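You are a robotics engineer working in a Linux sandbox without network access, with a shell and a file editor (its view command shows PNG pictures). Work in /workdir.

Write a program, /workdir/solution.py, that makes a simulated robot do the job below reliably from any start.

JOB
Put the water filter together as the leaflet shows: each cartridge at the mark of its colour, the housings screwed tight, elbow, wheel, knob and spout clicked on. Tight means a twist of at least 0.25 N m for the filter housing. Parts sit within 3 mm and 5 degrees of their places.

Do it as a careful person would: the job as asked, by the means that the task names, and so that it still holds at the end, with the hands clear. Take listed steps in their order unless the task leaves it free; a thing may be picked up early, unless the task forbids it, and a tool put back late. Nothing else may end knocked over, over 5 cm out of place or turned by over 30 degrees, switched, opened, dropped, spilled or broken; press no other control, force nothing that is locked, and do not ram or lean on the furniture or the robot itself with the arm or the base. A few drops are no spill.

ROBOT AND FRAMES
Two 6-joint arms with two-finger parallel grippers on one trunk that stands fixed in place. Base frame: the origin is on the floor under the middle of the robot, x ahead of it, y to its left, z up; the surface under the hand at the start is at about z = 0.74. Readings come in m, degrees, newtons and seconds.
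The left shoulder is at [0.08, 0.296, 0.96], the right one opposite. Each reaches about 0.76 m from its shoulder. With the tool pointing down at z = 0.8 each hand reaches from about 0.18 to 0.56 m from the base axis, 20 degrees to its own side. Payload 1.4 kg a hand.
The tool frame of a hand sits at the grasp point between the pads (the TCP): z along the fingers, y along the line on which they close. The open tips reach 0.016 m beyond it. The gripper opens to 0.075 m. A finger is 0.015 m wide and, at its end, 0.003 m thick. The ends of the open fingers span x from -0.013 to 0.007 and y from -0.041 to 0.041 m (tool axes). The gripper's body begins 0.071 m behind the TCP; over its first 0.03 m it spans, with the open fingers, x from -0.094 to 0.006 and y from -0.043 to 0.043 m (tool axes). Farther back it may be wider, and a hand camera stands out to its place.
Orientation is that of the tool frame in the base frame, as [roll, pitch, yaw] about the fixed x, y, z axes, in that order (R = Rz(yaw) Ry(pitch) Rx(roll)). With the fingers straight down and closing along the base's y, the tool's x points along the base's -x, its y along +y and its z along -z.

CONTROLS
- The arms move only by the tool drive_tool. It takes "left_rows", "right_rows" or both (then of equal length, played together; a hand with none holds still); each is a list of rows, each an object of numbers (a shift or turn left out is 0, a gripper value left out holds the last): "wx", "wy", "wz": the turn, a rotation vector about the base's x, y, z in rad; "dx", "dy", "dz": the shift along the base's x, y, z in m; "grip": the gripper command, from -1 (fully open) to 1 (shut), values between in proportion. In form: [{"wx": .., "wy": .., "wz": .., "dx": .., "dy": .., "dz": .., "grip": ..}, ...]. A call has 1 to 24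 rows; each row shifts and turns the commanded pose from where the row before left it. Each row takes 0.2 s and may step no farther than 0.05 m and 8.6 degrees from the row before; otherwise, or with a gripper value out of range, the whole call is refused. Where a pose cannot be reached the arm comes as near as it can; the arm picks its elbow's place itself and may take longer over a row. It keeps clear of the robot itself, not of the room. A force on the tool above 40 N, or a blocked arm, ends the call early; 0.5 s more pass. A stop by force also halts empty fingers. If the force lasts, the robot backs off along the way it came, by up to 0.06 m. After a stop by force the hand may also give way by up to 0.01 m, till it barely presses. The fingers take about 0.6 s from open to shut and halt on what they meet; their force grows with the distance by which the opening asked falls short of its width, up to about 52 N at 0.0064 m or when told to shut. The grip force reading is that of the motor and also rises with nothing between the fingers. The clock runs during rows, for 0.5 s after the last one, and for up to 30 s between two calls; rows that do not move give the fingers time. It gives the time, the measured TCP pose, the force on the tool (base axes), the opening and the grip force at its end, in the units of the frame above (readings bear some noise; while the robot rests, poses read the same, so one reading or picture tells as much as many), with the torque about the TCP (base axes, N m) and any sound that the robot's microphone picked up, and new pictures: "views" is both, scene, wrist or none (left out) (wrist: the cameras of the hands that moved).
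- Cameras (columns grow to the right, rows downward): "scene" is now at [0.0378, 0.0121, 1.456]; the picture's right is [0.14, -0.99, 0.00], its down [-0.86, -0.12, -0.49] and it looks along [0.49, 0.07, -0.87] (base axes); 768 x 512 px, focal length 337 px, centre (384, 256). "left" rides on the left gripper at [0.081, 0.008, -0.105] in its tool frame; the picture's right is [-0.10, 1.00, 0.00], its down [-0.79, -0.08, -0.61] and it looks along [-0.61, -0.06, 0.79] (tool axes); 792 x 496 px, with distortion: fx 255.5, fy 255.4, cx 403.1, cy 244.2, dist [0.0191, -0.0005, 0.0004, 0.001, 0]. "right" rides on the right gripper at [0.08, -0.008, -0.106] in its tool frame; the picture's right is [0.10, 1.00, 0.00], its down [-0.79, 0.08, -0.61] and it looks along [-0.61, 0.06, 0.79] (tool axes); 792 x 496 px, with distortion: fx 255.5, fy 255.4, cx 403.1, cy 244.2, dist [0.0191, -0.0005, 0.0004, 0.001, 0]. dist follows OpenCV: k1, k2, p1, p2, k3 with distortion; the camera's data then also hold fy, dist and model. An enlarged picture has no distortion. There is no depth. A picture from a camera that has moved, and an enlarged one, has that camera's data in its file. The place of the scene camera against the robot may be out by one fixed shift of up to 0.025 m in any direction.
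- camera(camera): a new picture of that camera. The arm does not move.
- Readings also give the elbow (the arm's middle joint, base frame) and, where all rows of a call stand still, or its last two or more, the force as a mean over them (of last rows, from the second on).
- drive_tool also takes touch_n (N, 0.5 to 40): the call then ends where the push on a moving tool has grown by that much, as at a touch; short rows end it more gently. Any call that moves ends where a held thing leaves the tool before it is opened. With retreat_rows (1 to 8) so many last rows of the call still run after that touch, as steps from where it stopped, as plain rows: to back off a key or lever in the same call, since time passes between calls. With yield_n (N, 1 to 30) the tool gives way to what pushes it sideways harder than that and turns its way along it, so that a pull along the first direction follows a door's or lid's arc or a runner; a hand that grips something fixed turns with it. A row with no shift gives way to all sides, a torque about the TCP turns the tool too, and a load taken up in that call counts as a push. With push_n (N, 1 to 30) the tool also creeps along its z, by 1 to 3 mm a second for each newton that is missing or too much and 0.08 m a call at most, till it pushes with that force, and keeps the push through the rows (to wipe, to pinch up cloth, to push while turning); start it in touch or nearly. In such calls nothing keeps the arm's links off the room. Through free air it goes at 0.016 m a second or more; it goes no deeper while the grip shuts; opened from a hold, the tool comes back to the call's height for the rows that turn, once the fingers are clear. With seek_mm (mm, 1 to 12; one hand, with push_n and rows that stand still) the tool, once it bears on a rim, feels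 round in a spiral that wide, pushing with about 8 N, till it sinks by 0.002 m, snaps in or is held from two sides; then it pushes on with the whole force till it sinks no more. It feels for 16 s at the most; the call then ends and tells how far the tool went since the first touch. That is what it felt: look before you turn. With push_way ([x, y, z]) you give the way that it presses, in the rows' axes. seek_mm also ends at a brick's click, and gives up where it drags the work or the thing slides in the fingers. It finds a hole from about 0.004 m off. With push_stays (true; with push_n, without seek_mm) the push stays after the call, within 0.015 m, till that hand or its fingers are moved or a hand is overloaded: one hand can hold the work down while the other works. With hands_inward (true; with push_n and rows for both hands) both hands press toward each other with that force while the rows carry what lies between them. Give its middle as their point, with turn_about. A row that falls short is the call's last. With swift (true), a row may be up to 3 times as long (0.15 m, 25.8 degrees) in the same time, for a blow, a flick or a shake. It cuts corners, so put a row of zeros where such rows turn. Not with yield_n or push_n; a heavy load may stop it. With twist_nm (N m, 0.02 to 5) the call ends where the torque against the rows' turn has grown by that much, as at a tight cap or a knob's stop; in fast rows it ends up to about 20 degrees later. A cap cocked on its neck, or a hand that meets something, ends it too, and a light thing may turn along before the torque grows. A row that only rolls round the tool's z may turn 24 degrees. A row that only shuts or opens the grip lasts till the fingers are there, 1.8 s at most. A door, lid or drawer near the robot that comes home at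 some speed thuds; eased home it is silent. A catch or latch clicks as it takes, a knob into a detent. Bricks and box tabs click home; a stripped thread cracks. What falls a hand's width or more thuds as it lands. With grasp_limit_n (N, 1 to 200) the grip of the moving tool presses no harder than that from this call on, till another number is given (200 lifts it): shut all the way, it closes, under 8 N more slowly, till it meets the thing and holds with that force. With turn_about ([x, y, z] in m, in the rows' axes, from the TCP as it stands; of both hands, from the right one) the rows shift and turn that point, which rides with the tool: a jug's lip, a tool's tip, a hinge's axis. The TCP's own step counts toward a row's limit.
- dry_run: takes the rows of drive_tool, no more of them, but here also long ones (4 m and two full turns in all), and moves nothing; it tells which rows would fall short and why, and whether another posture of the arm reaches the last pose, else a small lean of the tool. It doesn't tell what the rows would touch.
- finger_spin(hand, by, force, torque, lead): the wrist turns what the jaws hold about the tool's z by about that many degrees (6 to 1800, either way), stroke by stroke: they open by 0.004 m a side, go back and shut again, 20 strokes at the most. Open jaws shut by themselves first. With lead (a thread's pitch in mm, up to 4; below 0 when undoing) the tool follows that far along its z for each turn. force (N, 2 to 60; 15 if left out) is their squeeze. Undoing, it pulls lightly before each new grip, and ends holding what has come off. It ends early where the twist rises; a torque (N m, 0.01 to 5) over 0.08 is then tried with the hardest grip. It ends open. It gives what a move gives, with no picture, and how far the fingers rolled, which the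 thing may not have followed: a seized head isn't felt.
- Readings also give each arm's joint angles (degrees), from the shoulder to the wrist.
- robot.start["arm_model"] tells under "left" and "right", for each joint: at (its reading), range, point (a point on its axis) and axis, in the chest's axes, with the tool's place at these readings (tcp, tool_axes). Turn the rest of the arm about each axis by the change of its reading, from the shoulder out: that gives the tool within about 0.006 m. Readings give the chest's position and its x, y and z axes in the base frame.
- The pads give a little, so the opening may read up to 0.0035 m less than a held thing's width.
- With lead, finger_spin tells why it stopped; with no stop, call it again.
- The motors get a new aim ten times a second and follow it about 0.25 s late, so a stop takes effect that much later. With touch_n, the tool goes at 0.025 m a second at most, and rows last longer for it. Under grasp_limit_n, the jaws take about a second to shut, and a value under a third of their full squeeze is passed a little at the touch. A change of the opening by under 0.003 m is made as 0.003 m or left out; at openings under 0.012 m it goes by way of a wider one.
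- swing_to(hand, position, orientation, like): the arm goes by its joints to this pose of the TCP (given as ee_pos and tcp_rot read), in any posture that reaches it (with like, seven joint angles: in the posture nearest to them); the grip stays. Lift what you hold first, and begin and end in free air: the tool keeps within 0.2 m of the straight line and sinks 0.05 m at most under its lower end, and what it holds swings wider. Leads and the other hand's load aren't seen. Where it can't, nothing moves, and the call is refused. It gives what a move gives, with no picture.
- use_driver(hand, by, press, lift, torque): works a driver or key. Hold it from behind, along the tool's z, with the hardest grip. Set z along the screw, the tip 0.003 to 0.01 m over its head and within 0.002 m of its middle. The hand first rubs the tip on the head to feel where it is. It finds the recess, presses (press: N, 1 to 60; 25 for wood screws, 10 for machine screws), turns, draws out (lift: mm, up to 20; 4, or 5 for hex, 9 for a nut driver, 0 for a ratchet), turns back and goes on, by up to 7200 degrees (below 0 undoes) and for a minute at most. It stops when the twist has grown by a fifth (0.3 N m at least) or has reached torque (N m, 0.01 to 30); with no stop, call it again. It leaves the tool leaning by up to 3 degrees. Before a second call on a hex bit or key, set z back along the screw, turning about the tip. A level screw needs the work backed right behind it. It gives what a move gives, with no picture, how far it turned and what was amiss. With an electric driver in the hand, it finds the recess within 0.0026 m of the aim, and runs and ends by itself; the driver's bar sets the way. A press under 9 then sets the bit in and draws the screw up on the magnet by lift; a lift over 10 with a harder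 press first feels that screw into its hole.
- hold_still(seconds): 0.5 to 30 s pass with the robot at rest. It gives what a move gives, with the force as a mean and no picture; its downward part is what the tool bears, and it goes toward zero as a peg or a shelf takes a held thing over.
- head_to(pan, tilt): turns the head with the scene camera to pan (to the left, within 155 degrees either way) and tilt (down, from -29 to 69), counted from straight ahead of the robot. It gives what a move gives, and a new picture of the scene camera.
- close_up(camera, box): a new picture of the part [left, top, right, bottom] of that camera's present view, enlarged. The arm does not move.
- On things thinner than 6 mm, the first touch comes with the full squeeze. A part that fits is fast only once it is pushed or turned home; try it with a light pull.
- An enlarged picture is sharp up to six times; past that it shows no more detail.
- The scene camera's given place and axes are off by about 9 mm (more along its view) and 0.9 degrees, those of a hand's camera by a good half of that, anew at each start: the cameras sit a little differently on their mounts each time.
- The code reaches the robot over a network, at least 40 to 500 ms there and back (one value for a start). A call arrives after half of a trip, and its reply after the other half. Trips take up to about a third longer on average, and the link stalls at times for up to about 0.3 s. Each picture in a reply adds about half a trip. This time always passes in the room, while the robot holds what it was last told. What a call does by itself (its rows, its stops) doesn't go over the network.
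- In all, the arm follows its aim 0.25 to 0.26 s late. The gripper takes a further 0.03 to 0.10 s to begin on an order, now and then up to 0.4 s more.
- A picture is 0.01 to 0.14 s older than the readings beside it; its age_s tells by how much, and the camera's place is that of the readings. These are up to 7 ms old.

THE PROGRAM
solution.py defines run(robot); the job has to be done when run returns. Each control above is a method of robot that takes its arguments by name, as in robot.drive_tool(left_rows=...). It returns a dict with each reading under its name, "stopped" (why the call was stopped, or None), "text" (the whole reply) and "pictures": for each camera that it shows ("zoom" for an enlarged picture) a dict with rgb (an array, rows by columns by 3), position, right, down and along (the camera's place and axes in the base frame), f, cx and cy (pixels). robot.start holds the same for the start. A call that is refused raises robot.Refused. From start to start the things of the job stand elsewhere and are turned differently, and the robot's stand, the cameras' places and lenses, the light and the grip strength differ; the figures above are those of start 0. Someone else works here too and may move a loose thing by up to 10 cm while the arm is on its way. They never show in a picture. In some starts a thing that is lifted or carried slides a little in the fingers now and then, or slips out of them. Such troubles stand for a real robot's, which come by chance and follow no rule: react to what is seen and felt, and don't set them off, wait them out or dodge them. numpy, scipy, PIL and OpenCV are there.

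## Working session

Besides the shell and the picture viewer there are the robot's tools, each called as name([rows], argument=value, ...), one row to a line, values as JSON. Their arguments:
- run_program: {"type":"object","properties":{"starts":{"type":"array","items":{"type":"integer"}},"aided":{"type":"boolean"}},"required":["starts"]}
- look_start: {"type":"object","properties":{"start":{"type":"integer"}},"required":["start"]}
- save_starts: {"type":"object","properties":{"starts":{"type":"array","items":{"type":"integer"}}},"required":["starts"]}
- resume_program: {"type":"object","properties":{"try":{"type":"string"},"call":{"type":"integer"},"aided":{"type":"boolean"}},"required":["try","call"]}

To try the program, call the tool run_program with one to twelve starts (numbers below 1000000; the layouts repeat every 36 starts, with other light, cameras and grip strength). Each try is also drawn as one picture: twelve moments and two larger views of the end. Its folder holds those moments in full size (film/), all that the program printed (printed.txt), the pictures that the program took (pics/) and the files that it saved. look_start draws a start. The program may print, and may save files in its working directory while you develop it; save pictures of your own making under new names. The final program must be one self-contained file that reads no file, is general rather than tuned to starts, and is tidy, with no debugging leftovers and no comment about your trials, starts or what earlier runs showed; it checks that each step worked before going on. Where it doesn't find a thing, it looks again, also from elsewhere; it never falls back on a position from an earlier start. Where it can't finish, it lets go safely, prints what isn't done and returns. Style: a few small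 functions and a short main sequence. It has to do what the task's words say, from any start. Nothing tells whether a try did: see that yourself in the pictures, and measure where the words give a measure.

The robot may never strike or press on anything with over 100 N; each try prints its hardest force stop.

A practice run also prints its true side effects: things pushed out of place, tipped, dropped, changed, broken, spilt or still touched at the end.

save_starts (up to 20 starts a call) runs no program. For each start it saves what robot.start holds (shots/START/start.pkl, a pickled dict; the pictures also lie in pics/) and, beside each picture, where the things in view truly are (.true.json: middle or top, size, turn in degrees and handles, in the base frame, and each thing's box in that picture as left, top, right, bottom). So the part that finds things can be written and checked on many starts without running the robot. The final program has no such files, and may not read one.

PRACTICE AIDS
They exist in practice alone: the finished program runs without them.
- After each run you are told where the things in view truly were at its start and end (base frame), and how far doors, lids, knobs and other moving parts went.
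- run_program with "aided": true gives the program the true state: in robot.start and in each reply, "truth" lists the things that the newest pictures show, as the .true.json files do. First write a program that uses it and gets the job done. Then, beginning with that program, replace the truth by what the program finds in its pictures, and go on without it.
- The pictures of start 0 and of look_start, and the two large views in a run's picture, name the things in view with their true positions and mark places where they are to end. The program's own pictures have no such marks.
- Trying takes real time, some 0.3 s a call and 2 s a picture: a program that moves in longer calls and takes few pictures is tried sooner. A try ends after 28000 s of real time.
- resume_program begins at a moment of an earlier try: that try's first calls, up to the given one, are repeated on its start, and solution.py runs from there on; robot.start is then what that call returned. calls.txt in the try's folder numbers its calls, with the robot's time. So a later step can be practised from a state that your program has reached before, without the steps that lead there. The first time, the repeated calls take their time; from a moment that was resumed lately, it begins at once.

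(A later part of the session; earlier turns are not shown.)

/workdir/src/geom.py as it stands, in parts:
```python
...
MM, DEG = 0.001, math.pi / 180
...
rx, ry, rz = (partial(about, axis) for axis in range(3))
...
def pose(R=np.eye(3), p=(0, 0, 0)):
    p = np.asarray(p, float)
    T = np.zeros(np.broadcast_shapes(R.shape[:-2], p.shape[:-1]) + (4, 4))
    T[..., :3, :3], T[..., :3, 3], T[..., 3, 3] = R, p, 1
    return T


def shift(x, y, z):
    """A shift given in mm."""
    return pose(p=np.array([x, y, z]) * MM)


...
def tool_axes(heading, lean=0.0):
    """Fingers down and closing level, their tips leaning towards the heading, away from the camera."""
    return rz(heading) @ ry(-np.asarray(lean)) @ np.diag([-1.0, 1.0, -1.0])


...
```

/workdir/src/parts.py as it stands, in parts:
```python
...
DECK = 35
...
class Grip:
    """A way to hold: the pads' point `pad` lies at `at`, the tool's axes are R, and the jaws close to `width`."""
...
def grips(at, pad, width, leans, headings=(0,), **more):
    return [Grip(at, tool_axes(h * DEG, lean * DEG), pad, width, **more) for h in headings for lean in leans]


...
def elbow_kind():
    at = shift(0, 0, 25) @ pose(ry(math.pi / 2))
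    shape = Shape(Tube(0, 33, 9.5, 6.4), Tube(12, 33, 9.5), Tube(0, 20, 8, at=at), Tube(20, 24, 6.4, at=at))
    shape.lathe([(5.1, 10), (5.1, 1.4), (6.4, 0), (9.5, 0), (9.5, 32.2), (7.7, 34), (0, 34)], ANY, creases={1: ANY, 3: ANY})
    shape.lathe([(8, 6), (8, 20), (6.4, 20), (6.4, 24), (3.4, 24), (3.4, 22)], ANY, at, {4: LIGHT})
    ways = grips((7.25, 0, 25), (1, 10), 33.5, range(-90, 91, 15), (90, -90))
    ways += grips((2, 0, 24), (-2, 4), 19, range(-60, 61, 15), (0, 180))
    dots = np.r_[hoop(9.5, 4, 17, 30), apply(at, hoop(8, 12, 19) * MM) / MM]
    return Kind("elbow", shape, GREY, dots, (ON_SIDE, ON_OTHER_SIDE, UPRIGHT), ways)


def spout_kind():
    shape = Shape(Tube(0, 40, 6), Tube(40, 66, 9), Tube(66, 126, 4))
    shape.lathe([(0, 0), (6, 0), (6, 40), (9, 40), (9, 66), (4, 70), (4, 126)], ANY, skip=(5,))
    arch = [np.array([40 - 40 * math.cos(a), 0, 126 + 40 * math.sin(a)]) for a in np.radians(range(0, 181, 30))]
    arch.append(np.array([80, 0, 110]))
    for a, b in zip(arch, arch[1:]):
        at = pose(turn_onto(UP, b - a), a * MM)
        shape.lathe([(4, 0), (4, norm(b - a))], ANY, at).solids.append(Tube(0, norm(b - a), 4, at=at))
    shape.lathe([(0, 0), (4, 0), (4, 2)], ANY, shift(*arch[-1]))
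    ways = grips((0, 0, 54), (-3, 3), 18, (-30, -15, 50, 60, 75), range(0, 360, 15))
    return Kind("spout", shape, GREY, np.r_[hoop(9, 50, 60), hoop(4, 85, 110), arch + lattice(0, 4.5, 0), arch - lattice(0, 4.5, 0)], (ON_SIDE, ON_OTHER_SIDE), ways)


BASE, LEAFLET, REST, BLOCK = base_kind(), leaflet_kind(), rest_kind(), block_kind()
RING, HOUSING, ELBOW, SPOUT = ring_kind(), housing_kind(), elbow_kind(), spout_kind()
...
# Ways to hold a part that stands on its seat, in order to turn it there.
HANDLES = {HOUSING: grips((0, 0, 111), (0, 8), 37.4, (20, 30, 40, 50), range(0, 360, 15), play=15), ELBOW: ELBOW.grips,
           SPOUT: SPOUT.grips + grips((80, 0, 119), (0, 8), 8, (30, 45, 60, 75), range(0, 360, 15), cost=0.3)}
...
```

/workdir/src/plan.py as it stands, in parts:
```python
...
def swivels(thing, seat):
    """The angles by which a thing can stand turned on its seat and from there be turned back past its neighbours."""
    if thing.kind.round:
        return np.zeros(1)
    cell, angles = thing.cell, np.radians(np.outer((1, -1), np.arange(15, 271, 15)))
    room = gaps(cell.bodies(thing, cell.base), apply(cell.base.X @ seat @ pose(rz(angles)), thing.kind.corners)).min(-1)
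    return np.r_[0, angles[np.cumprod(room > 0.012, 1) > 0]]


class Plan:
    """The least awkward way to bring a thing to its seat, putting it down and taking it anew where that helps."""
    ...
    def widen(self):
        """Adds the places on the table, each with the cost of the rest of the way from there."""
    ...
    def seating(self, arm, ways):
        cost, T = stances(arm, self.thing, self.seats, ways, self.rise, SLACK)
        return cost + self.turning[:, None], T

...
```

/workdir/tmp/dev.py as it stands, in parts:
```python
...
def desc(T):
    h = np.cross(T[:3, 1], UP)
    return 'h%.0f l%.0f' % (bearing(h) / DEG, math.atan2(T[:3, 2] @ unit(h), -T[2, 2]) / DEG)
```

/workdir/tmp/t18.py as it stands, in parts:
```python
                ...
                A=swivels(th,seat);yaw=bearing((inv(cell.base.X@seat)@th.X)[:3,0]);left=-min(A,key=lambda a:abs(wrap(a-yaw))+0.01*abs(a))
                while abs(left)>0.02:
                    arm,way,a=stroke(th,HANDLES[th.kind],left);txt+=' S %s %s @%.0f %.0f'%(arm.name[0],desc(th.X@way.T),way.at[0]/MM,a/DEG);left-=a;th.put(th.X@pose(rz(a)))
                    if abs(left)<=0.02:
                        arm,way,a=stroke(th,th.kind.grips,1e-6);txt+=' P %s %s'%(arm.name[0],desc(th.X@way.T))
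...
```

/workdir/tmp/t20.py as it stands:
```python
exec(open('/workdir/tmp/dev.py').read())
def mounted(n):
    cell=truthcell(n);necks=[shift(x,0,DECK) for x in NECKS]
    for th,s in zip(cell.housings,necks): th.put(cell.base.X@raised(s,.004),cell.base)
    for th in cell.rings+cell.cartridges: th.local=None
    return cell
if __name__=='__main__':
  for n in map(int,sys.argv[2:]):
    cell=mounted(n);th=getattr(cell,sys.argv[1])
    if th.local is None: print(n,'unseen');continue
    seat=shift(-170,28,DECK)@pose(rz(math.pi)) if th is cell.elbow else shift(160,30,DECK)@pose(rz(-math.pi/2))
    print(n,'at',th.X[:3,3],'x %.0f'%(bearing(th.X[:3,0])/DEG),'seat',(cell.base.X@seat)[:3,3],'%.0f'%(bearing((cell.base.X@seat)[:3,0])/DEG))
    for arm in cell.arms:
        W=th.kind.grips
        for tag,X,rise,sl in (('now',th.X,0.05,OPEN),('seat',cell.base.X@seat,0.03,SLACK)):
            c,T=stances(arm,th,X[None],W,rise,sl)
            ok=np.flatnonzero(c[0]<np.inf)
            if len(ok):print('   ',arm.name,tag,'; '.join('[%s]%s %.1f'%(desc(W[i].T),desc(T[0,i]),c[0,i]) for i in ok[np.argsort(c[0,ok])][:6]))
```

```bash
cd /workdir && python - <<'E'
p='src/parts.py';s=open(p).read()
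s=s.replace('''    ways = grips((0, 0, 54), (-3, 3), 18, (-30, -15, 50, 60, 75), range(0, 360, 15))
''','''    ways = grips((0, 0, 54), (-3, 3), 18, (-30, -15, 50, 60, 75), range(0, 360, 15))
    ways += grips((0, 0, 54), (0, 10), 18, (60, 68, 75, 90), (90, -90), cost=0.3)
    ways += grips((0, 0, 88), (-3, 3), 8, (72, 85), range(0, 360, 15), cost=1)
    ways += grips((0, 0, 88), (0, 10), 8, (72, 85), (90, -90), cost=1.3)
''')
s=s.replace('''    ways += grips((2, 0, 24), (-2, 4), 19, range(-60, 61, 15), (0, 180))
''','''    ways += grips((2, 0, 24), (-2, 4), 19, range(-60, 61, 15), (0, 180))
    ways += [Grip((0, 0, 17), lie.T @ tool_axes(h * DEG, lean * DEG), (2, 11), 34)
             for lie in (ON_SIDE, ON_OTHER_SIDE) for h in (0, 180) for lean in (0, 15, 30, 45)]
''')
s=s.replace("play=15), ELBOW: ELBOW.grips,","play=15),")
open(p,'w').write(s)
p='src/plan.py';s=open(p).read()
s=s.replace('''    if thing.kind.round:
        return np.zeros(1)''','''    if thing.kind is not SPOUT:
        return np.zeros(1)''')
open(p,'w').write(s)
E
sed -i "s/while abs(left)>0.02:/while abs(left)>0.1:/; s/if abs(left)<=0.02:/if abs(left)<=0.1:/" tmp/t18.py
export OMP_NUM_THREADS=1 OPENBLAS_NUM_THREADS=1; (ONLY="elbow spout" python tmp/t18.py $(seq 0 17) > tmp/a.txt 2>&1 &  ONLY="elbow spout" python tmp/t18.py $(seq 18 35) > tmp/b.txt 2>&1; wait); cat tmp/a.txt tmp/b.txt
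```

```text
0 [0.54 0.16] -102 elbow: FAIL the elbow is out o 13s | spout: l h-19 l58>h-27 l60 S r h78 l60 @80 -105 P r h78 l68 5s
1 [0.59 0.12] 99 elbow: l h-62 l-30>h9 l60 0s | spout: l h-51 l69>h39 l72 2s
2 [0.53 0.14] -84 elbow: FAIL the elbow is out o 12s | spout: r h-24 l57>h6 l60 S r h51 l75 @80 -81 S r h60 l75 @80 -54 P r h66 l85 6s
3 [ 0.53 -0.05] -90 elbow: FAIL the elbow is out o 13s | spout: r h-20 l57>h-0 l60 S r h45 l75 @80 -94 S r h25 l60 @80 -40 P r h-105 l-30 4s
4 [0.49 0.16] -93 elbow: FAIL the elbow is out o 13s | spout: r h-9 l57>h-3 l60 S r h72 l60 @80 -94 S r h53 l75 @80 -40 P r h57 l75 7s
5 [ 0.59 -0.  ] -75 elbow: FAIL the elbow is out o 14s | spout: r h-21 l73>h0 l72 S r h60 l75 @80 -60 P r h60 l85 2s
6 [0.57 0.01] 85 elbow: l h-18 l15>h0 l15 l h90 l-30>h-5 l60 13s | spout: r h-39 l57>h40 l60 3s
7 [ 0.56 -0.02] 87 elbow: r h85 l30>h-0 l30 r h-90 l-30>h-3 l60 14s | spout: r h-15 l70>h57 l72 3s
8 [0.45 0.11] -91 elbow: FAIL the elbow is out o 12s | spout: r h-3 l74>h-16 l72 S r h59 l75 @80 -45 P r h-76 l-30 20s
9 [0.55 0.12] 74 elbow: l h-20 l0>h30 l0 l h120 l-30>h-16 l60 13s | spout: r h31 l72>h30 l-18 l h30 l-22>h29 l68 S l h-31 l60 @0 45 P l h-1 l60 18s
10 [0.48 0.14] -103 elbow: FAIL the elbow is out o 15s | spout: l h-9 l73>h-28 l72 S r h77 l60 @80 -60 P r h77 l68 22s
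11 [0.58 0.12] -88 elbow: FAIL the elbow is out o 15s | spout: r h-43 l58>h-13 l60 S r h77 l75 @80 -105 P r h62 l85 4s
12 [ 0.59 -0.03] -97 elbow: FAIL the elbow is out o 16s | spout: r h22 l73>h-22 l72 S r h38 l60 @80 -60 P r h53 l75 17s
13 [0.53 0.1 ] -101 elbow: FAIL the elbow is out o 14s | spout: r h14 l73>h-11 l72 S r h64 l60 @80 -75 P r h79 l68 21s
14 [0.55 0.04] -96 elbow: FAIL the elbow is out o 16s | spout: r h-31 l58>h-21 l60 S r h69 l45 @80 -105 P r h-96 l-30 5s
15 [0.58 0.1 ] -80 elbow: FAIL the elbow is out o 13s | spout: r h-4 l74>h-5 l72 S r h55 l75 @80 -45 P r h70 l85 19s
16 [0.51 0.04] -90 elbow: FAIL the elbow is out o 13s | spout: r h-13 l73>h-15 l72 S r h45 l60 @80 -60 P r h-90 l-30 14s
17 [ 0.63 -0.01] -81 elbow: FAIL the elbow is out o 7s | spout: r h-19 l57>h9 l60 S r h39 l75 @80 -94 S r h34 l75 @80 -40 P r h69 l72 1s
18 [0.57 0.11] -101 elbow: FAIL the elbow is out o 13s | spout: r h15 l73>h-26 l72 S r h64 l75 @80 -60 P r h79 l68 17s
19 [ 0.51 -0.06] -86 elbow: FAIL the elbow is out o 13s | spout: r h4 l73>h-11 l72 S r h34 l45 @80 -60 P r h-101 l-30 3s
20 [0.49 0.09] -90 elbow: FAIL the elbow is out o 13s | spout: r h11 l73>h-15 l72 S r h60 l75 @80 -60 P r h-90 l-30 17s
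21 [0.55 0.16] -94 elbow: FAIL the elbow is out o 14s | spout: l h-47 l58>h-19 l60 S r h86 l75 @80 -105 P r h71 l72 5s
22 [0.5  0.05] -89 elbow: FAIL the elbow is out o 13s | spout: r h-32 l57>h1 l60 S r h76 l60 @80 -122 S r h30 l60 @80 -14 P r h-89 l-30 6s
23 [0.48 0.04] -84 elbow: FAIL the elbow is out o 14s | spout: r h31 l74>h-9 l72 S r h51 l75 @80 -45 P r h-84 l-30 19s
24 [0.51 0.12] -90 elbow: FAIL the elbow is out o 13s | spout: r h-2 l73>h-15 l72 S r h60 l75 @80 -60 P r h90 l68 20s
25 [0.52 0.13] -83 elbow: FAIL the elbow is out o 14s | spout: l h-42 l58>h-8 l60 S r h82 l75 @80 -105 P r h82 l72 5s
26 [0.59 0.1 ] -91 elbow: FAIL the elbow is out o 11s | spout: r h21 l73>h-16 l72 S r h59 l75 @80 -60 P r h59 l85 20s
27 [0.56 0.12] 97 elbow: l h84 l-30>h7 l60 0s | spout: r h-8 l71>h52 l72 S l h-23 l60 @0 30 P l h-8 l60 3s
28 [0.55 0.1 ] -90 elbow: FAIL the elbow is out o 14s | spout: r h19 l73>h-15 l72 S r h60 l75 @80 -60 P r h60 l75 22s
29 [ 0.47 -0.01] 77 elbow: l h-68 l-0>h30 l-0 l h-60 l-30>h-13 l60 17s | spout: r h-28 l70>h47 l72 4s
30 [0.49 0.14] -90 elbow: FAIL the elbow is out o 16s | spout: r h-12 l58>h-15 l60 S r h75 l45 @80 -105 P r h60 l75 6s
31 [0.56 0.16] -97 elbow: FAIL the elbow is out o 16s | spout: r h-17 l58>h-7 l60 S l h8 l75 @80 -93 S r h50 l75 @80 -27 P r h53 l75 7s
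32 [0.62 0.05] 84 elbow: l h-52 l0>h-0 l-0 l h90 l-30>h-6 l60 13s | spout: r h9 l72>h30 l-18 l h30 l-22>h39 l68 S l h-36 l60 @0 45 P l h-6 l60 19s
33 [0.61 0.03] 87 elbow: l h35 l15>h30 l15 r h-60 l-30>h-3 l60 14s | spout: r h-13 l69>h42 l72 2s
34 [0.49 0.08] -87 elbow: FAIL the elbow is out o 9s | spout: r h5 l73>h-12 l72 S r h48 l60 @80 -60 P r h-87 l-30 10s
35 [ 0.55 -0.05] -89 elbow: FAIL the elbow is out o 7s | spout: r h11 l73>h-14 l72 S r h46 l60 @80 -60 P r h-104 l-30 2s
```

```bash
cd /workdir && cat > tmp/t24.py <<'E'
__name__='x';exec(open('/workdir/tmp/t20.py').read())
cell=mounted(0);th=cell.elbow;arm=cell.arms[0];seat=shift(-170,28,DECK)@pose(rz(math.pi))
p=Plan(th,seat,0.026);W=th.kind.grips
c=p.seating(arm,W)[0][0];print([(desc(W[i].T),c[i]) for i in np.flatnonzero(c<np.inf)])
p.widen();print(len(p.places),np.isfinite(p.rest).sum())
H=p.handling[arm]
for i,w in enumerate(W):
    ok=np.isfinite(H[:,i])
    if ok.any():print(i,desc(w.T),w.width,'up',(ok&(p.places[:,2,2]>.9)).sum(),'+y up',(ok&(p.places[:,2,1]>.9)).sum(),'+y down',(ok&(p.places[:,2,1]<-.9)).sum())
E
python tmp/t24.py
```

```text
[('h-90 l30', np.float64(3.478943709143882)), ('h-90 l45', np.float64(4.110113532993265)), ('h-90 l60', np.float64(4.11676333566577))]
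864 572
0 h90 l-90 0.0335 up 0 +y up 60 +y down 0
1 h90 l-75 0.0335 up 0 +y up 48 +y down 0
2 h90 l-60 0.0335 up 0 +y up 52 +y down 0
3 h90 l-45 0.0335 up 0 +y up 40 +y down 0
4 h90 l-30 0.0335 up 38 +y up 0 +y down 0
5 h90 l-15 0.0335 up 55 +y up 0 +y down 0
6 h90 l0 0.0335 up 63 +y up 0 +y down 0
7 h90 l15 0.0335 up 53 +y up 0 +y down 0
8 h90 l30 0.0335 up 53 +y up 0 +y down 0
9 h90 l45 0.0335 up 44 +y up 0 +y down 0
10 h90 l60 0.0335 up 0 +y up 0 +y down 23
11 h90 l75 0.0335 up 0 +y up 0 +y down 55
12 h90 l90 0.0335 up 0 +y up 0 +y down 60
13 h-90 l-90 0.0335 up 0 +y up 0 +y down 60
14 h-90 l-75 0.0335 up 0 +y up 0 +y down 48
15 h-90 l-60 0.0335 up 0 +y up 0 +y down 52
16 h-90 l-45 0.0335 up 0 +y up 0 +y down 40
17 h-90 l-30 0.0335 up 38 +y up 0 +y down 0
18 h-90 l-15 0.0335 up 55 +y up 0 +y down 0
19 h-90 l0 0.0335 up 63 +y up 0 +y down 0
20 h-90 l15 0.0335 up 53 +y up 0 +y down 0
21 h-90 l30 0.0335 up 53 +y up 0 +y down 0
22 h-90 l45 0.0335 up 44 +y up 0 +y down 0
23 h-90 l60 0.0335 up 0 +y up 23 +y down 0
24 h-90 l75 0.0335 up 0 +y up 55 +y down 0
25 h-90 l90 0.0335 up 0 +y up 60 +y down 0
28 h0 l-30 0.019 up 40 +y up 0 +y down 0
29 h0 l-15 0.019 up 57 +y up 0 +y down 0
30 h0 l0 0.019 up 60 +y up 0 +y down 0
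31 h0 l15 0.019 up 48 +y up 0 +y down 0
32 h0 l30 0.019 up 52 +y up 0 +y down 0
33 h0 l45 0.019 up 44 +y up 0 +y down 0
37 h180 l-30 0.019 up 39 +y up 0 +y down 0
38 h180 l-15 0.019 up 55 +y up 0 +y down 0
39 h180 l0 0.019 up 63 +y up 0 +y down 0
40 h180 l15 0.019 up 53 +y up 0 +y down 0
41 h180 l30 0.019 up 54 +y up 0 +y down 0
42 h180 l45 0.019 up 46 +y up 0 +y down 0
44 h-0 l0 0.034 up 0 +y up 60 +y down 0
45 h-0 l90 0.034 up 0 +y up 49 +y down 0
46 h-0 l90 0.034 up 0 +y up 52 +y down 0
47 h-0 l90 0.034 up 0 +y up 43 +y down 0
48 h117 l-90 0.034 up 0 +y up 60 +y down 0
49 h117 l-90 0.034 up 0 +y up 52 +y down 0
50 h117 l-90 0.034 up 0 +y up 54 +y down 0
51 h117 l-90 0.034 up 0 +y up 45 +y down 0
52 h0 l0 0.034 up 0 +y up 0 +y down 60
53 h0 l90 0.034 up 0 +y up 0 +y down 48
54 h0 l90 0.034 up 0 +y up 0 +y down 52
55 h0 l90 0.034 up 0 +y up 0 +y down 43
56 h117 l90 0.034 up 0 +y up 0 +y down 60
57 h117 l90 0.034 up 0 +y up 0 +y down 52
58 h117 l90 0.034 up 0 +y up 0 +y down 54
59 h117 l90 0.034 up 0 +y up 0 +y down 45
```

```bash
cd /workdir && python - <<'E'
p='src/parts.py';s=open(p).read()
s=s.replace("33.5, range(-90, 91, 15), (90, -90))","33.5, (-90, -75, -60, -42, -30, -15, 0, 15, 30, 45, 55, 62, 75, 90), (90, -90))")
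open(p,'w').write(s)
E
export OMP_NUM_THREADS=1 OPENBLAS_NUM_THREADS=1; (ONLY="elbow" python tmp/t18.py $(seq 0 17) > tmp/a.txt 2>&1 &  ONLY="elbow" python tmp/t18.py $(seq 18 35) > tmp/b.txt 2>&1; wait); cat tmp/a.txt tmp/b.txt
```

```text
0 [0.54 0.16] -102 elbow: l h93 l-0>h-0 l-0 r h90 l48>h-60 l-42 l h-60 l30>h-12 l30 15s
1 [0.59 0.12] 99 elbow: l h-62 l-28>h9 l62 0s
2 [0.53 0.14] -84 elbow: l h9 l0>h-60 l0 l h30 l48>h-60 l-42 l h30 l-15>h96 l-15 15s
3 [ 0.53 -0.05] -90 elbow: l h80 l-0>h-90 l-0 l h-0 l48>h90 l-42 l h-0 l45>h-90 l45 18s
4 [0.49 0.16] -93 elbow: l h-48 l48>h-90 l-42 l h-90 l15>h-3 l15 17s
5 [ 0.59 -0.  ] -75 elbow: l h-35 l45>h-30 l45 l h60 l48>h90 l-42 l h-0 l45>h-75 l45 15s
6 [0.57 0.01] 85 elbow: l h-18 l15>h0 l15 l h90 l-35>h-5 l55 16s
7 [ 0.56 -0.02] 87 elbow: r h85 l30>h-0 l30 r h-90 l-28>h-3 l62 16s
8 [0.45 0.11] -91 elbow: l h-96 l-35>h-0 l55 l h-90 l-15>h89 l-15 14s
9 [0.55 0.12] 74 elbow: l h-20 l0>h30 l0 l h120 l-35>h-16 l55 15s
10 [0.48 0.14] -103 elbow: l h-100 l-35>h-60 l55 l h120 l15>h-13 l15 15s
11 [0.58 0.12] -88 elbow: l h-59 l48>h90 l-42 l h90 l30>h2 l30 14s
12 [ 0.59 -0.03] -97 elbow: l h-68 l48>h90 l-42 l h90 l30>h-7 l30 8s
13 [0.53 0.1 ] -101 elbow: l h92 l48>h90 l-42 l h90 l30>h-11 l30 8s
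14 [0.55 0.04] -96 elbow: l h-17 l15>h-30 l15 r h60 l48>h-90 l-42 l h-90 l30>h-6 l30 9s
15 [0.58 0.1 ] -80 elbow: r h106 l48>h-60 l-42 l h-60 l15>h10 l15 8s
16 [0.51 0.04] -90 elbow: l h-1 l48>h-60 l-42 l h30 l-15>h90 l-15 8s
17 [ 0.63 -0.01] -81 elbow: l h108 l-0>h-30 l-0 r h60 l48>h-60 l-42 l h-60 l30>h9 l30 7s
18 [0.57 0.11] -101 elbow: l h62 l48>h-90 l-42 l h-90 l30>h-11 l30 15s
19 [ 0.51 -0.06] -86 elbow: l h-7 l48>h90 l-42 l h-0 l45>h-86 l45 15s
20 [0.49 0.09] -90 elbow: l h68 l-0>h-60 l-0 l h30 l48>h-90 l-42 l h0 l-15>h90 l-15 16s
21 [0.55 0.16] -94 elbow: l h31 l48>h90 l-42 l h90 l15>h-4 l15 15s
22 [0.5  0.05] -89 elbow: l h39 l0>h-90 l-0 l h-0 l48>h-60 l-42 l h30 l-15>h91 l-15 16s
23 [0.48 0.04] -84 elbow: l h45 l-0>h-0 l0 l h-0 l48>h-60 l-42 l h30 l-15>h96 l-15 17s
24 [0.51 0.12] -90 elbow: l h101 l-35>h-60 l55 l h-150 l-15>h90 l-15 15s
25 [0.52 0.13] -83 elbow: l h-36 l0>h90 l0 l h-0 l48>h-60 l-42 l h30 l-15>h97 l-15 16s
26 [0.59 0.1 ] -91 elbow: l h75 l0>h-120 l0 r h60 l48>h-60 l-42 l h-60 l30>h-1 l30 14s
27 [0.56 0.12] 97 elbow: l h84 l-28>h7 l62 0s
28 [0.55 0.1 ] -90 elbow: l h1 l48>h-90 l-42 l h-90 l15>h-0 l15 14s
29 [ 0.47 -0.01] 77 elbow: l h-68 l-0>h30 l-0 l h-60 l-35>h-13 l55 17s
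30 [0.49 0.14] -90 elbow: l h72 l0>h-120 l-0 r h60 l48>h-60 l-42 l h30 l-15>h90 l-15 9s
31 [0.56 0.16] -97 elbow: l h3 l0>h-90 l-0 r h90 l48>h-60 l-42 l h-60 l30>h-7 l30 9s
32 [0.62 0.05] 84 elbow: l h-52 l0>h-0 l-0 l h90 l-28>h-6 l62 7s
33 [0.61 0.03] 87 elbow: l h35 l15>h30 l15 r h-60 l-28>h-3 l62 7s
34 [0.49 0.08] -87 elbow: l h-60 l0>h90 l-0 l h-0 l48>h-90 l-42 l h-0 l-15>h93 l-15 9s
35 [ 0.55 -0.05] -89 elbow: l h31 l-0>h-0 l0 l h-0 l48>h-60 l-42 l h30 l-30>h91 l-30 7s
```

```bash
cd /workdir && wc -l src/*.py exp/devhooks.py && cat src/geom.py src/parts.py
```

```text
  178 src/arm.py
  164 src/geom.py
   50 src/job.py
  200 src/parts.py
  199 src/plan.py
  167 src/survey.py
  332 src/vision.py
   86 src/work.py
   89 exp/devhooks.py
 1465 total
import copy
import math
from functools import partial

import cv2
import numpy as np
from scipy.optimize import least_squares
from scipy.spatial import ConvexHull
from scipy.spatial.transform import Rotation

# ---------------------------------------------------------------- geometry (most of it also takes stacks)

UP = np.array([0.0, 0.0, 1.0])
MM, DEG = 0.001, math.pi / 180
TABLE = 0.74
inv = np.linalg.inv


def norm(v):
    return np.linalg.norm(v, axis=-1)


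def unit(v):
    v = np.asarray(v, float)
    return v / (norm(v)[..., None] + 1e-12)


def about(axis, angle):
    angle, i, j = np.asarray(angle, float), (axis + 1) % 3, (axis + 2) % 3
    R = np.zeros(angle.shape + (3, 3))
    R[..., axis, axis] = 1
    R[..., i, i] = R[..., j, j] = np.cos(angle)
    R[..., j, i], R[..., i, j] = np.sin(angle), -np.sin(angle)
    return R


rx, ry, rz = (partial(about, axis) for axis in range(3))


def rot(w):
    return cv2.Rodrigues(np.asarray(w, float))[0]


def rotvec(R):
    return Rotation.from_matrix(R).as_rotvec()


def pose(R=np.eye(3), p=(0, 0, 0)):
    p = np.asarray(p, float)
    T = np.zeros(np.broadcast_shapes(R.shape[:-2], p.shape[:-1]) + (4, 4))
    T[..., :3, :3], T[..., :3, 3], T[..., 3, 3] = R, p, 1
    return T


def shift(x, y, z):
    """A shift given in mm."""
    return pose(p=np.array([x, y, z]) * MM)


def raised(T, height):
    return pose(p=UP * height) @ T


def apply(T, points):
    points = np.asarray(points, float)
    return points @ T[..., :3, :3].swapaxes(-1, -2) + (T[..., :3, 3] if points.ndim == 1 else T[..., None, :3, 3])


def nudged(T, step, pivot):
    """T shifted by step[:3] and turned by step[3:] about the pivot."""
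    R = rot(step[3:])
    return pose(R, pivot + step[:3] - R @ pivot) @ T


def step_between(A, B, pivot):
    """The step with which nudged() takes A to B."""
    D = B @ inv(A)
    moved = np.einsum("...ij,...j->...i", D[..., :3, :3], pivot) + D[..., :3, 3]
    return np.concatenate([moved - pivot, rotvec(D[..., :3, :3])], -1)


def wrap(a):
    return (a + math.pi) % (2 * math.pi) - math.pi


def bearing(v):
    return np.arctan2(v[..., 1], v[..., 0])


def angle_between(a, b):
    return math.atan2(norm(np.cross(a, b)), np.dot(a, b))


def turn_onto(a, b):
    """The shortest rotation that takes direction a to direction b."""
    return rot(unit(np.cross(a, b) + 1e-9) * angle_between(a, b))


def circle(count):
    return np.arange(count) * 2 * math.pi / count


def tool_axes(heading, lean=0.0):
    """Fingers down and closing level, their tips leaning towards the heading, away from the camera."""
    return rz(heading) @ ry(-np.asarray(lean)) @ np.diag([-1.0, 1.0, -1.0])


# ---------------------------------------------------------------- arm kinematics

SIDE = {"left": 1, "right": -1}
FOOT = {hand: np.array([0.06, 0.3 * side, 0.96]) for hand, side in SIDE.items()}
UPPER, FORE, FORE_BEND = 0.264, math.hypot(0.245, 0.06), math.atan2(0.06, 0.245)
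WRIST, HAND = 0.074, np.array([0.044, 0.0, 0.1663])
TOOL0 = np.array([[0.0, 0, 1], [0, 1, 0], [-1, 0, 0]])
Q_LOW = np.radians([-140, -88, 2, -88, -88, -118])
Q_HIGH = np.radians([140, 118, 175, 88, 88, 118])


def forward(hand, q):
    """The tool's pose, and a point and the axis of each joint."""
    q = np.moveaxis(q, -1, 0)
    A = rz(q[0])
    shoulder = FOOT[hand] + 0.02 * A[..., 0]
    elbow = shoulder + UPPER * (A @ ry(q[1]))[..., 2]
    B = A @ ry(q[1] + q[2] - math.pi / 2)
    wrist = elbow + B @ [0.245, 0, 0.06]
    C = B @ ry(q[3])
    cross = wrist + WRIST * C[..., 0]
    R = C @ rz(q[4]) @ rx(q[5]) @ TOOL0
    points = np.stack([shoulder - 0.02 * A[..., 0], shoulder, elbow, wrist, cross, cross], -2)
    axes = np.stack([A[..., 2], A[..., 1], A[..., 1], A[..., 1], C[..., 2], R[..., 2]], -2)
    return pose(R, cross + R @ HAND), points, axes


def inverse(hand, T):
    """Joint angles for a tool pose, elbow up; beyond the arm's length the elbow comes out straight."""
    R = T[..., :3, :3]
    w = T[..., :3, 3] - R @ HAND - FOOT[hand]
    heading = bearing(w)
    M = rz(-heading) @ R @ TOOL0.T
    pitch = np.arctan2(-M[..., 2, 0], M[..., 0, 0])
    r = norm(w[..., :2]) - 0.02 - WRIST * np.cos(pitch)
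    z = w[..., 2] + WRIST * np.sin(pitch)
    bend = np.arccos(((r * r + z * z - UPPER ** 2 - FORE ** 2) / (2 * UPPER * FORE)).clip(-1, 1))
    shoulder = np.arctan2(r, z) - np.arctan2(FORE * np.sin(bend), UPPER + FORE * np.cos(bend))
    elbow = bend + FORE_BEND
    return np.stack([heading, shoulder, elbow, wrap(pitch - shoulder - elbow + math.pi / 2),
                     np.arcsin(M[..., 1, 0].clip(-1, 1)), np.arctan2(-M[..., 1, 2], M[..., 1, 1])], -1)


def margin(q):
    """How far (rad) the nearest joint is from its stop, or the elbow from straight."""
    return np.minimum(np.minimum(q - Q_LOW, Q_HIGH - q).min(-1), (q[..., 2] - FORE_BEND) * 0.5 - 0.12)


def torques(hand, q, force, point):
    """The joint torques that exert a force at a point of the tool."""
    T, points, axes = forward(hand, q)
    return (np.cross(apply(T, point)[..., None, :] - points, force) * axes).sum(-1)


def pose_of(reading, hand):
    R = Rotation.from_euler("xyz", reading[hand + "_tcp_rot"], degrees=True).as_matrix()
    return pose(R, reading[hand + "_ee_pos"])


# ---------------------------------------------------------------- the kit (sizes in mm, z up as mounted)

DECK = 35
NECKS = (-100, -15, 70)
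# Colours are lightness, red less green and blue less green, in logs and counted from the table's.
WHITE, BLACK, GREY, WOOD = (0.45, 0.13, -0.11), (-1.1, 0.08, -0.05), (-0.1, 0.12, -0.07), (-0.2, 0.37, -0.41)
LEAF, NAVY, SCARLET, LEMON = (-0.5, -0.41, -0.46), (-0.65, -0.14, 0.23), (-0.46, 0.75, -0.34), (-0.15, 0.33, -1.2)
UPRIGHT, INVERTED, ON_SIDE, ON_OTHER_SIDE = rx(np.radians([0, 180, 90, -90]))


class Kind:
    """A sort of thing: its shape, its colour at some dots, the ways it can lie and the ways to hold it."""

    def __init__(self, name, shape, colour, dots, lies=(UPRIGHT,), grips=(), round_=False, blanks=np.zeros((0, 3))):
        self.name, self.shape, self.colour, self.round = name, shape, np.array(colour), round_
        self.dots, self.blanks, self.corners = np.array(dots) * MM, np.array(blanks) * MM, shape.corners()
        self.middle = (self.corners.min(0) + self.corners.max(0)) / 2
        self.radius = norm(self.corners - self.middle).max()
        self.lies = [pose(R, np.r_[-(R @ self.middle)[:2], -(self.corners @ R[2]).min()]) for R in lies]
        self.grips = list(grips)

    def yaws(self, lie, count):
        return pose(rz(circle(1 if self.round and abs(lie[2, 2]) > 0.9 else count)))


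class Grip:
    """A way to hold: the pads' point `pad` lies at `at`, the tool's axes are R, and the jaws close to `width`."""

    def __init__(self, at, R, pad, width, cost=0.0, play=18):
        self.T = shift(*at) @ pose(R) @ shift(-pad[0], 0, -pad[1])
        self.width, self.opening, self.cost = width * MM, min(75, width + play) * MM, cost
        self.at, self.pad = np.array(at) * MM, np.array([pad[0], 0, pad[1]]) * MM


def grips(at, pad, width, leans, headings=(0,), **more):
    return [Grip(at, tool_axes(h * DEG, lean * DEG), pad, width, **more) for h in headings for lean in leans]


def hoop(radius, *heights):
    return np.vstack([rz(circle(8))[..., 0] * radius + z * UP for z in heights])


def base_kind():
    shape = Shape(box((-198, 198), (-58, 58), (2, DECK - 2))).frame((0, 0, DECK - 5), (195, 55), 2, LIGHT, 1, 5)
    for x, y, r, h in [(x, 0, 5.7, 24) for x in NECKS] + [(-170, 28, 4.8, 14), (-170, -28, 2.8, 8), (160, -28, 3.8, 12)]:
        at = shift(x, y, DECK)
        shape.lathe([(0, 0), (r, 0), (r, h - 1.2), (r - 1.2, h), (0, h)], DARK, at).solids.append(Tube(0, h - 1, r, at=at))
    for x in NECKS:
        at = shift(x, 0, DECK)
        shape.lathe([(23, 16), (20.3, 16), (20.3, 0)], LIGHT, at, {1: LIGHT}).solids.append(Tube(-2, 16, 23, 20.3, at))
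        shape.frame((x, -46, DECK + 0.2), (17, 7), 1, DARK)
    at = shift(160, 30, DECK)
    shape.lathe([(12, 0), (12, 22), (8, 22), (7, 21)], ANY, at, {1: ANY, 2: ANY}).solids.append(Tube(-2, 22, 12, at=at))
    dots = np.r_[lattice((-190, -140, -57, 28, 120, 188), (-48, 0, 48), DECK)]
    blanks = np.r_[lattice((-222, 222), (-40, 0, 40), DECK), lattice((-150, -50, 50, 150), (-90, 90), DECK / 2)]
    return Kind("base", shape, WHITE, dots, blanks=blanks)


def leaflet_kind():
    def on_sheet(xs, heights):
        return lattice(xs, 0, heights) @ rx(30 * DEG)

    shape = Shape(Block(np.r_[lattice((-212, 212), (1, 200), 0), on_sheet((-212, 212), 300) + (0, 1, 0)]))
    shape.line((-200, 0, 0), (200, 0, 0), -UP, LIGHT)
    for side in (-1, 1):
        shape.line(*on_sheet(210 * side, (10, 150)), (side, 0, 0), LIGHT)
    dots = np.r_[on_sheet(np.linspace(-200, 200, 9), 9), on_sheet((-200, 200), (45, 90, 130))]
    blanks = np.r_[lattice(np.linspace(-200, 200, 7), -16, 0), on_sheet((-226, 226), (10, 50, 90))]
    return Kind("leaflet", shape, WHITE, dots, blanks=blanks)


def rest_kind():
    shape = Shape(box((-135, 135), (-22, 22), (0, 4)), *[box((-135, 135), ys, (0, 13.9)) for ys in ((-15, -9), (9, 15))])
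    shape.frame((0, 0, 4), (135, 22), 3, YELLOW, 1).frame((0, 0, 0), (135, 22), 3, YELLOW, -1)
    return Kind("seal rest", shape, WOOD, lattice((-128, -90, -45, 0, 45, 90, 128), (-12, 0, 12), 14),
                blanks=lattice((-148, 148), (-15, 15), 5))


def block_kind():
    shape = Shape(Tube(0, 33, 40)).lathe([(0, 0), (40, 0), (40, 33), (0, 33)], YELLOW, creases={2: ANY})
    return Kind("spout block", shape, WOOD, np.r_[hoop(33, 33), hoop(40, 15)], round_=True)


def ring_kind():
    shape = Shape(Tube(0, 3.5, 29.3, 25.3)).lathe([(25.3, 3.5), (25.3, 0), (29.5, 0), (29.5, 3.5), (25.3, 3.5), (25.3, 0)], RED)
    ways = [way for y in (27.4, -27.4) for pad, cost in (((2.5, 12), 0), ((3, 14.8), 1))
            for way in grips((0, y, 2), pad, 4, range(0, 51, 10), cost=cost, play=9)]
    return Kind("ring", shape, SCARLET, hoop(27.4, 3.5), grips=ways, round_=True)


def cartridge_kind(name, colour, cue):
    profile = [(6, 10), (6, 2), (8, 0), (18.5, 0), (18.5, 6), (17.9, 6), (17.9, 84), (18.5, 84), (18.5, 90), (8, 90), (6, 88), (6, 80)]
    shape = Shape(Tube(0, 90, 18, 8)).lathe(profile, cue, creases={1: ANY, 10: LIGHT}, skip=(4, 5, 6, 7))
    ways = grips((0, 0, 68), (-3, 0), 36, range(-60, 76, 15))
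    return Kind(name, shape, colour, np.r_[hoop(18, 10, 45, 80), hoop(13, 0, 90)], (UPRIGHT, ON_SIDE), ways, True)


def housing_kind():
    shape = Shape(Tube(0, 99, 28, 24), Tube(95, 99, 28), Tube(99, 119, 18.5))
    shape.lathe([(26.8, 2), (26.8, 0), (29, 0), (29, 16), (28.3, 16)], BLUE, skip=(3,)).band(29, 16, -1, BLUE)
    shape.lathe([(28.3, 16), (28.3, 94.6)], ANY).band(28, 94.6, 1, BLUE)
    shape.lathe([(28, 94.6), (28, 98), (26, 100), (18.7, 100), (18.7, 118), (16.8, 120), (0, 120)], BLUE)
    ways = grips((0, 0, 76), (-3, 0), 56.5, range(-90, 91, 15))
    return Kind("housing", shape, NAVY, np.r_[hoop(28, 8, 97), hoop(18.5, 110), hoop(10, 120)], (UPRIGHT, ON_SIDE, INVERTED), ways, True)


def dial_kind(name, colour, cue, r, h, pads):
    shape = Shape(Tube(0, h - 0.5, r)).lathe([(0, 0), (r, 0), (r, h - 1.4), (r - 1.2, h), (0, h)], cue, creases={3: ANY})
    ways = [way for z, pad, cost in pads for way in grips((0, 0, z), pad, 2 * r, range(-60, 91, 10), cost=cost)]
    return Kind(name, shape, colour, np.r_[hoop(0.7 * r, 0, h), hoop(r, h / 2)], (UPRIGHT, INVERTED, ON_SIDE), ways, True)


def elbow_kind():
    at = shift(0, 0, 25) @ pose(ry(math.pi / 2))
    shape = Shape(Tube(0, 33, 9.5, 6.4), Tube(12, 33, 9.5), Tube(0, 20, 8, at=at), Tube(20, 24, 6.4, at=at))
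    shape.lathe([(5.1, 10), (5.1, 1.4), (6.4, 0), (9.5, 0), (9.5, 32.2), (7.7, 34), (0, 34)], ANY, creases={1: ANY, 3: ANY})
    shape.lathe([(8, 6), (8, 20), (6.4, 20), (6.4, 24), (3.4, 24), (3.4, 22)], ANY, at, {4: LIGHT})
    ways = grips((7.25, 0, 25), (1, 10), 33.5, (-90, -75, -60, -42, -30, -15, 0, 15, 30, 45, 55, 62, 75, 90), (90, -90))
    ways += grips((2, 0, 24), (-2, 4), 19, range(-60, 61, 15), (0, 180))
    ways += [Grip((0, 0, 17), lie.T @ tool_axes(h * DEG, lean * DEG), (2, 11), 34)
             for lie in (ON_SIDE, ON_OTHER_SIDE) for h in (0, 180) for lean in (0, 15, 30, 45)]
    dots = np.r_[hoop(9.5, 4, 17, 30), apply(at, hoop(8, 12, 19) * MM) / MM]
    return Kind("elbow", shape, GREY, dots, (ON_SIDE, ON_OTHER_SIDE, UPRIGHT), ways)


def spout_kind():
    shape = Shape(Tube(0, 40, 6), Tube(40, 66, 9), Tube(66, 126, 4))
    shape.lathe([(0, 0), (6, 0), (6, 40), (9, 40), (9, 66), (4, 70), (4, 126)], ANY, skip=(5,))
    arch = [np.array([40 - 40 * math.cos(a), 0, 126 + 40 * math.sin(a)]) for a in np.radians(range(0, 181, 30))]
    arch.append(np.array([80, 0, 110]))
    for a, b in zip(arch, arch[1:]):
        at = pose(turn_onto(UP, b - a), a * MM)
        shape.lathe([(4, 0), (4, norm(b - a))], ANY, at).solids.append(Tube(0, norm(b - a), 4, at=at))
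    shape.lathe([(0, 0), (4, 0), (4, 2)], ANY, shift(*arch[-1]))
    ways = grips((0, 0, 54), (-3, 3), 18, (-30, -15, 50, 60, 75), range(0, 360, 15))
    ways += grips((0, 0, 54), (0, 10), 18, (60, 68, 75, 90), (90, -90), cost=0.3)
    ways += grips((0, 0, 88), (-3, 3), 8, (72, 85), range(0, 360, 15), cost=1)
    ways += grips((0, 0, 88), (0, 10), 8, (72, 85), (90, -90), cost=1.3)
    return Kind("spout", shape, GREY, np.r_[hoop(9, 50, 60), hoop(4, 85, 110), arch + lattice(0, 4.5, 0), arch - lattice(0, 4.5, 0)], (ON_SIDE, ON_OTHER_SIDE), ways)


BASE, LEAFLET, REST, BLOCK = base_kind(), leaflet_kind(), rest_kind(), block_kind()
RING, HOUSING, ELBOW, SPOUT = ring_kind(), housing_kind(), elbow_kind(), spout_kind()
CARTRIDGES = [cartridge_kind("white cartridge", WHITE, ANY), cartridge_kind("black cartridge", BLACK, DARK),
              cartridge_kind("green cartridge", LEAF, GREEN)]
WHEEL = dial_kind("wheel", LEMON, YELLOW, 13.7, 13, [(8, (2, 12), 0)])
KNOB = dial_kind("knob", BLACK, DARK, 14.7, 22, [(13, (0, 8), 0), (15, (1, 10), 0.3)])
# Ways to hold a part that stands on its seat, in order to turn it there.
HANDLES = {HOUSING: grips((0, 0, 111), (0, 8), 37.4, (20, 30, 40, 50), range(0, 360, 15), play=15),
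           SPOUT: SPOUT.grips + grips((80, 0, 119), (0, 8), 8, (30, 45, 60, 75), range(0, 360, 15), cost=0.3)}


def finger_shape(width):
    """The fingers' edges as the hand's camera sees them, in the tool's frame."""
    shape = Shape()
    for side in (1, -1):
        back = [(6.2, side * (width / 2 + t), z) for z, t in zip((9, 2, -8, -16, -26, -36, -46), (3.7, 5.1, 6.6, 9.1, 13.4, 17.6, 21.8))]
        face = [(x, side * (width / 2 - 0.8 - x * 0.058), z) for x, z in ((-2, 13.2), (-6, 11.9), (-11, 7.8), (-17, 3.7), (-25, -5.2), (-35, -16.9))]
        for chain, out in ((back, side), (face, -side)):
            for a, b in zip(chain, chain[1:]):
                shape.line(a, b, (0, out, 0), DARK)
        shape.line((6.2, side * (width / 2 + 0.4), 15.2), (6.2, side * (width / 2 + 2), 15.2), (1, 0, 1), DARK)
    return shape


# A finger in sections from tip to root: z, the x where it ends on its far side, and its thickness.
FINGER = [(16, 0, 3), (9, -11, 4), (-8, -28, 7), (-28, -46, 14.5), (-48, -62, 23)]
PALM = Shape(box((-85, -3), (-43, 43), (-85, -65)), box((-92, -73), (-18, 18), (-115, -85)),
             Tube(-195, -85, 29, at=shift(-44, 0, 0)), box((-20, 55), (-14, 14), (-130, -112)))


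def jaws_shape(width):
    shape = Shape()
    for side in (1, -1):
        rings = [[(x, side * (width / 2 + y), z) for x, y in ((6.5, -0.5), (6.5, t + 0.5), (far, -0.5), (far, t * 0.7))]
                 for z, far, t in FINGER]
        shape.solids += [Block(a + b) for a, b in zip(rings, rings[1:])]
        shape.solids.append(box((-94, 6), (side * width / 2, side * (width / 2 + 26)), (-65, -48)))
    return shape


def hand_probes():
    """Balls that wrap the hand: place, side of the finger that each rides on, and radius."""
    balls = []
    for side in (1, -1):
        for z in (16, 12, 6, -1, -8, -18, -28, -38, -48):
            far, t = [np.interp(-z, *np.array(FINGER)[:, [0, k]].T * [[-1], [1]]) for k in (1, 2)]
            for x in np.linspace(6.2, far, 2 + int(-far / 14)):
                balls += [(x, side * y, z, side, max(0, -z * 0.04)) for y in (0, t * (1 - 0.3 * (6.2 - x) / (6.2 - far)))]
        balls += [(x, side * y, -58, side, 8) for x in np.linspace(-87, -1, 8) for y in (7, 17)]
    balls += [(x, y, -76, 0, 12) for x in np.linspace(-80, -8, 5) for y in np.linspace(-32, 32, 5)]
    balls += [(-44, 0, z, 0, 33) for z in (-110, -140, -170)] + [(-80, 0, -100, 0, 23)]
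    balls += [(x, 0, -121, 0, 12) for x in (0, 20, 40, 60)] + [(88, y, -117, 0, 20) for y in (-7, 7)]
    balls = np.array(balls, float)
    return balls[:, :3] * MM, balls[:, 3], balls[:, 4] * MM


PROBES, PROBE_SIDES, PROBE_RADII = hand_probes()
```

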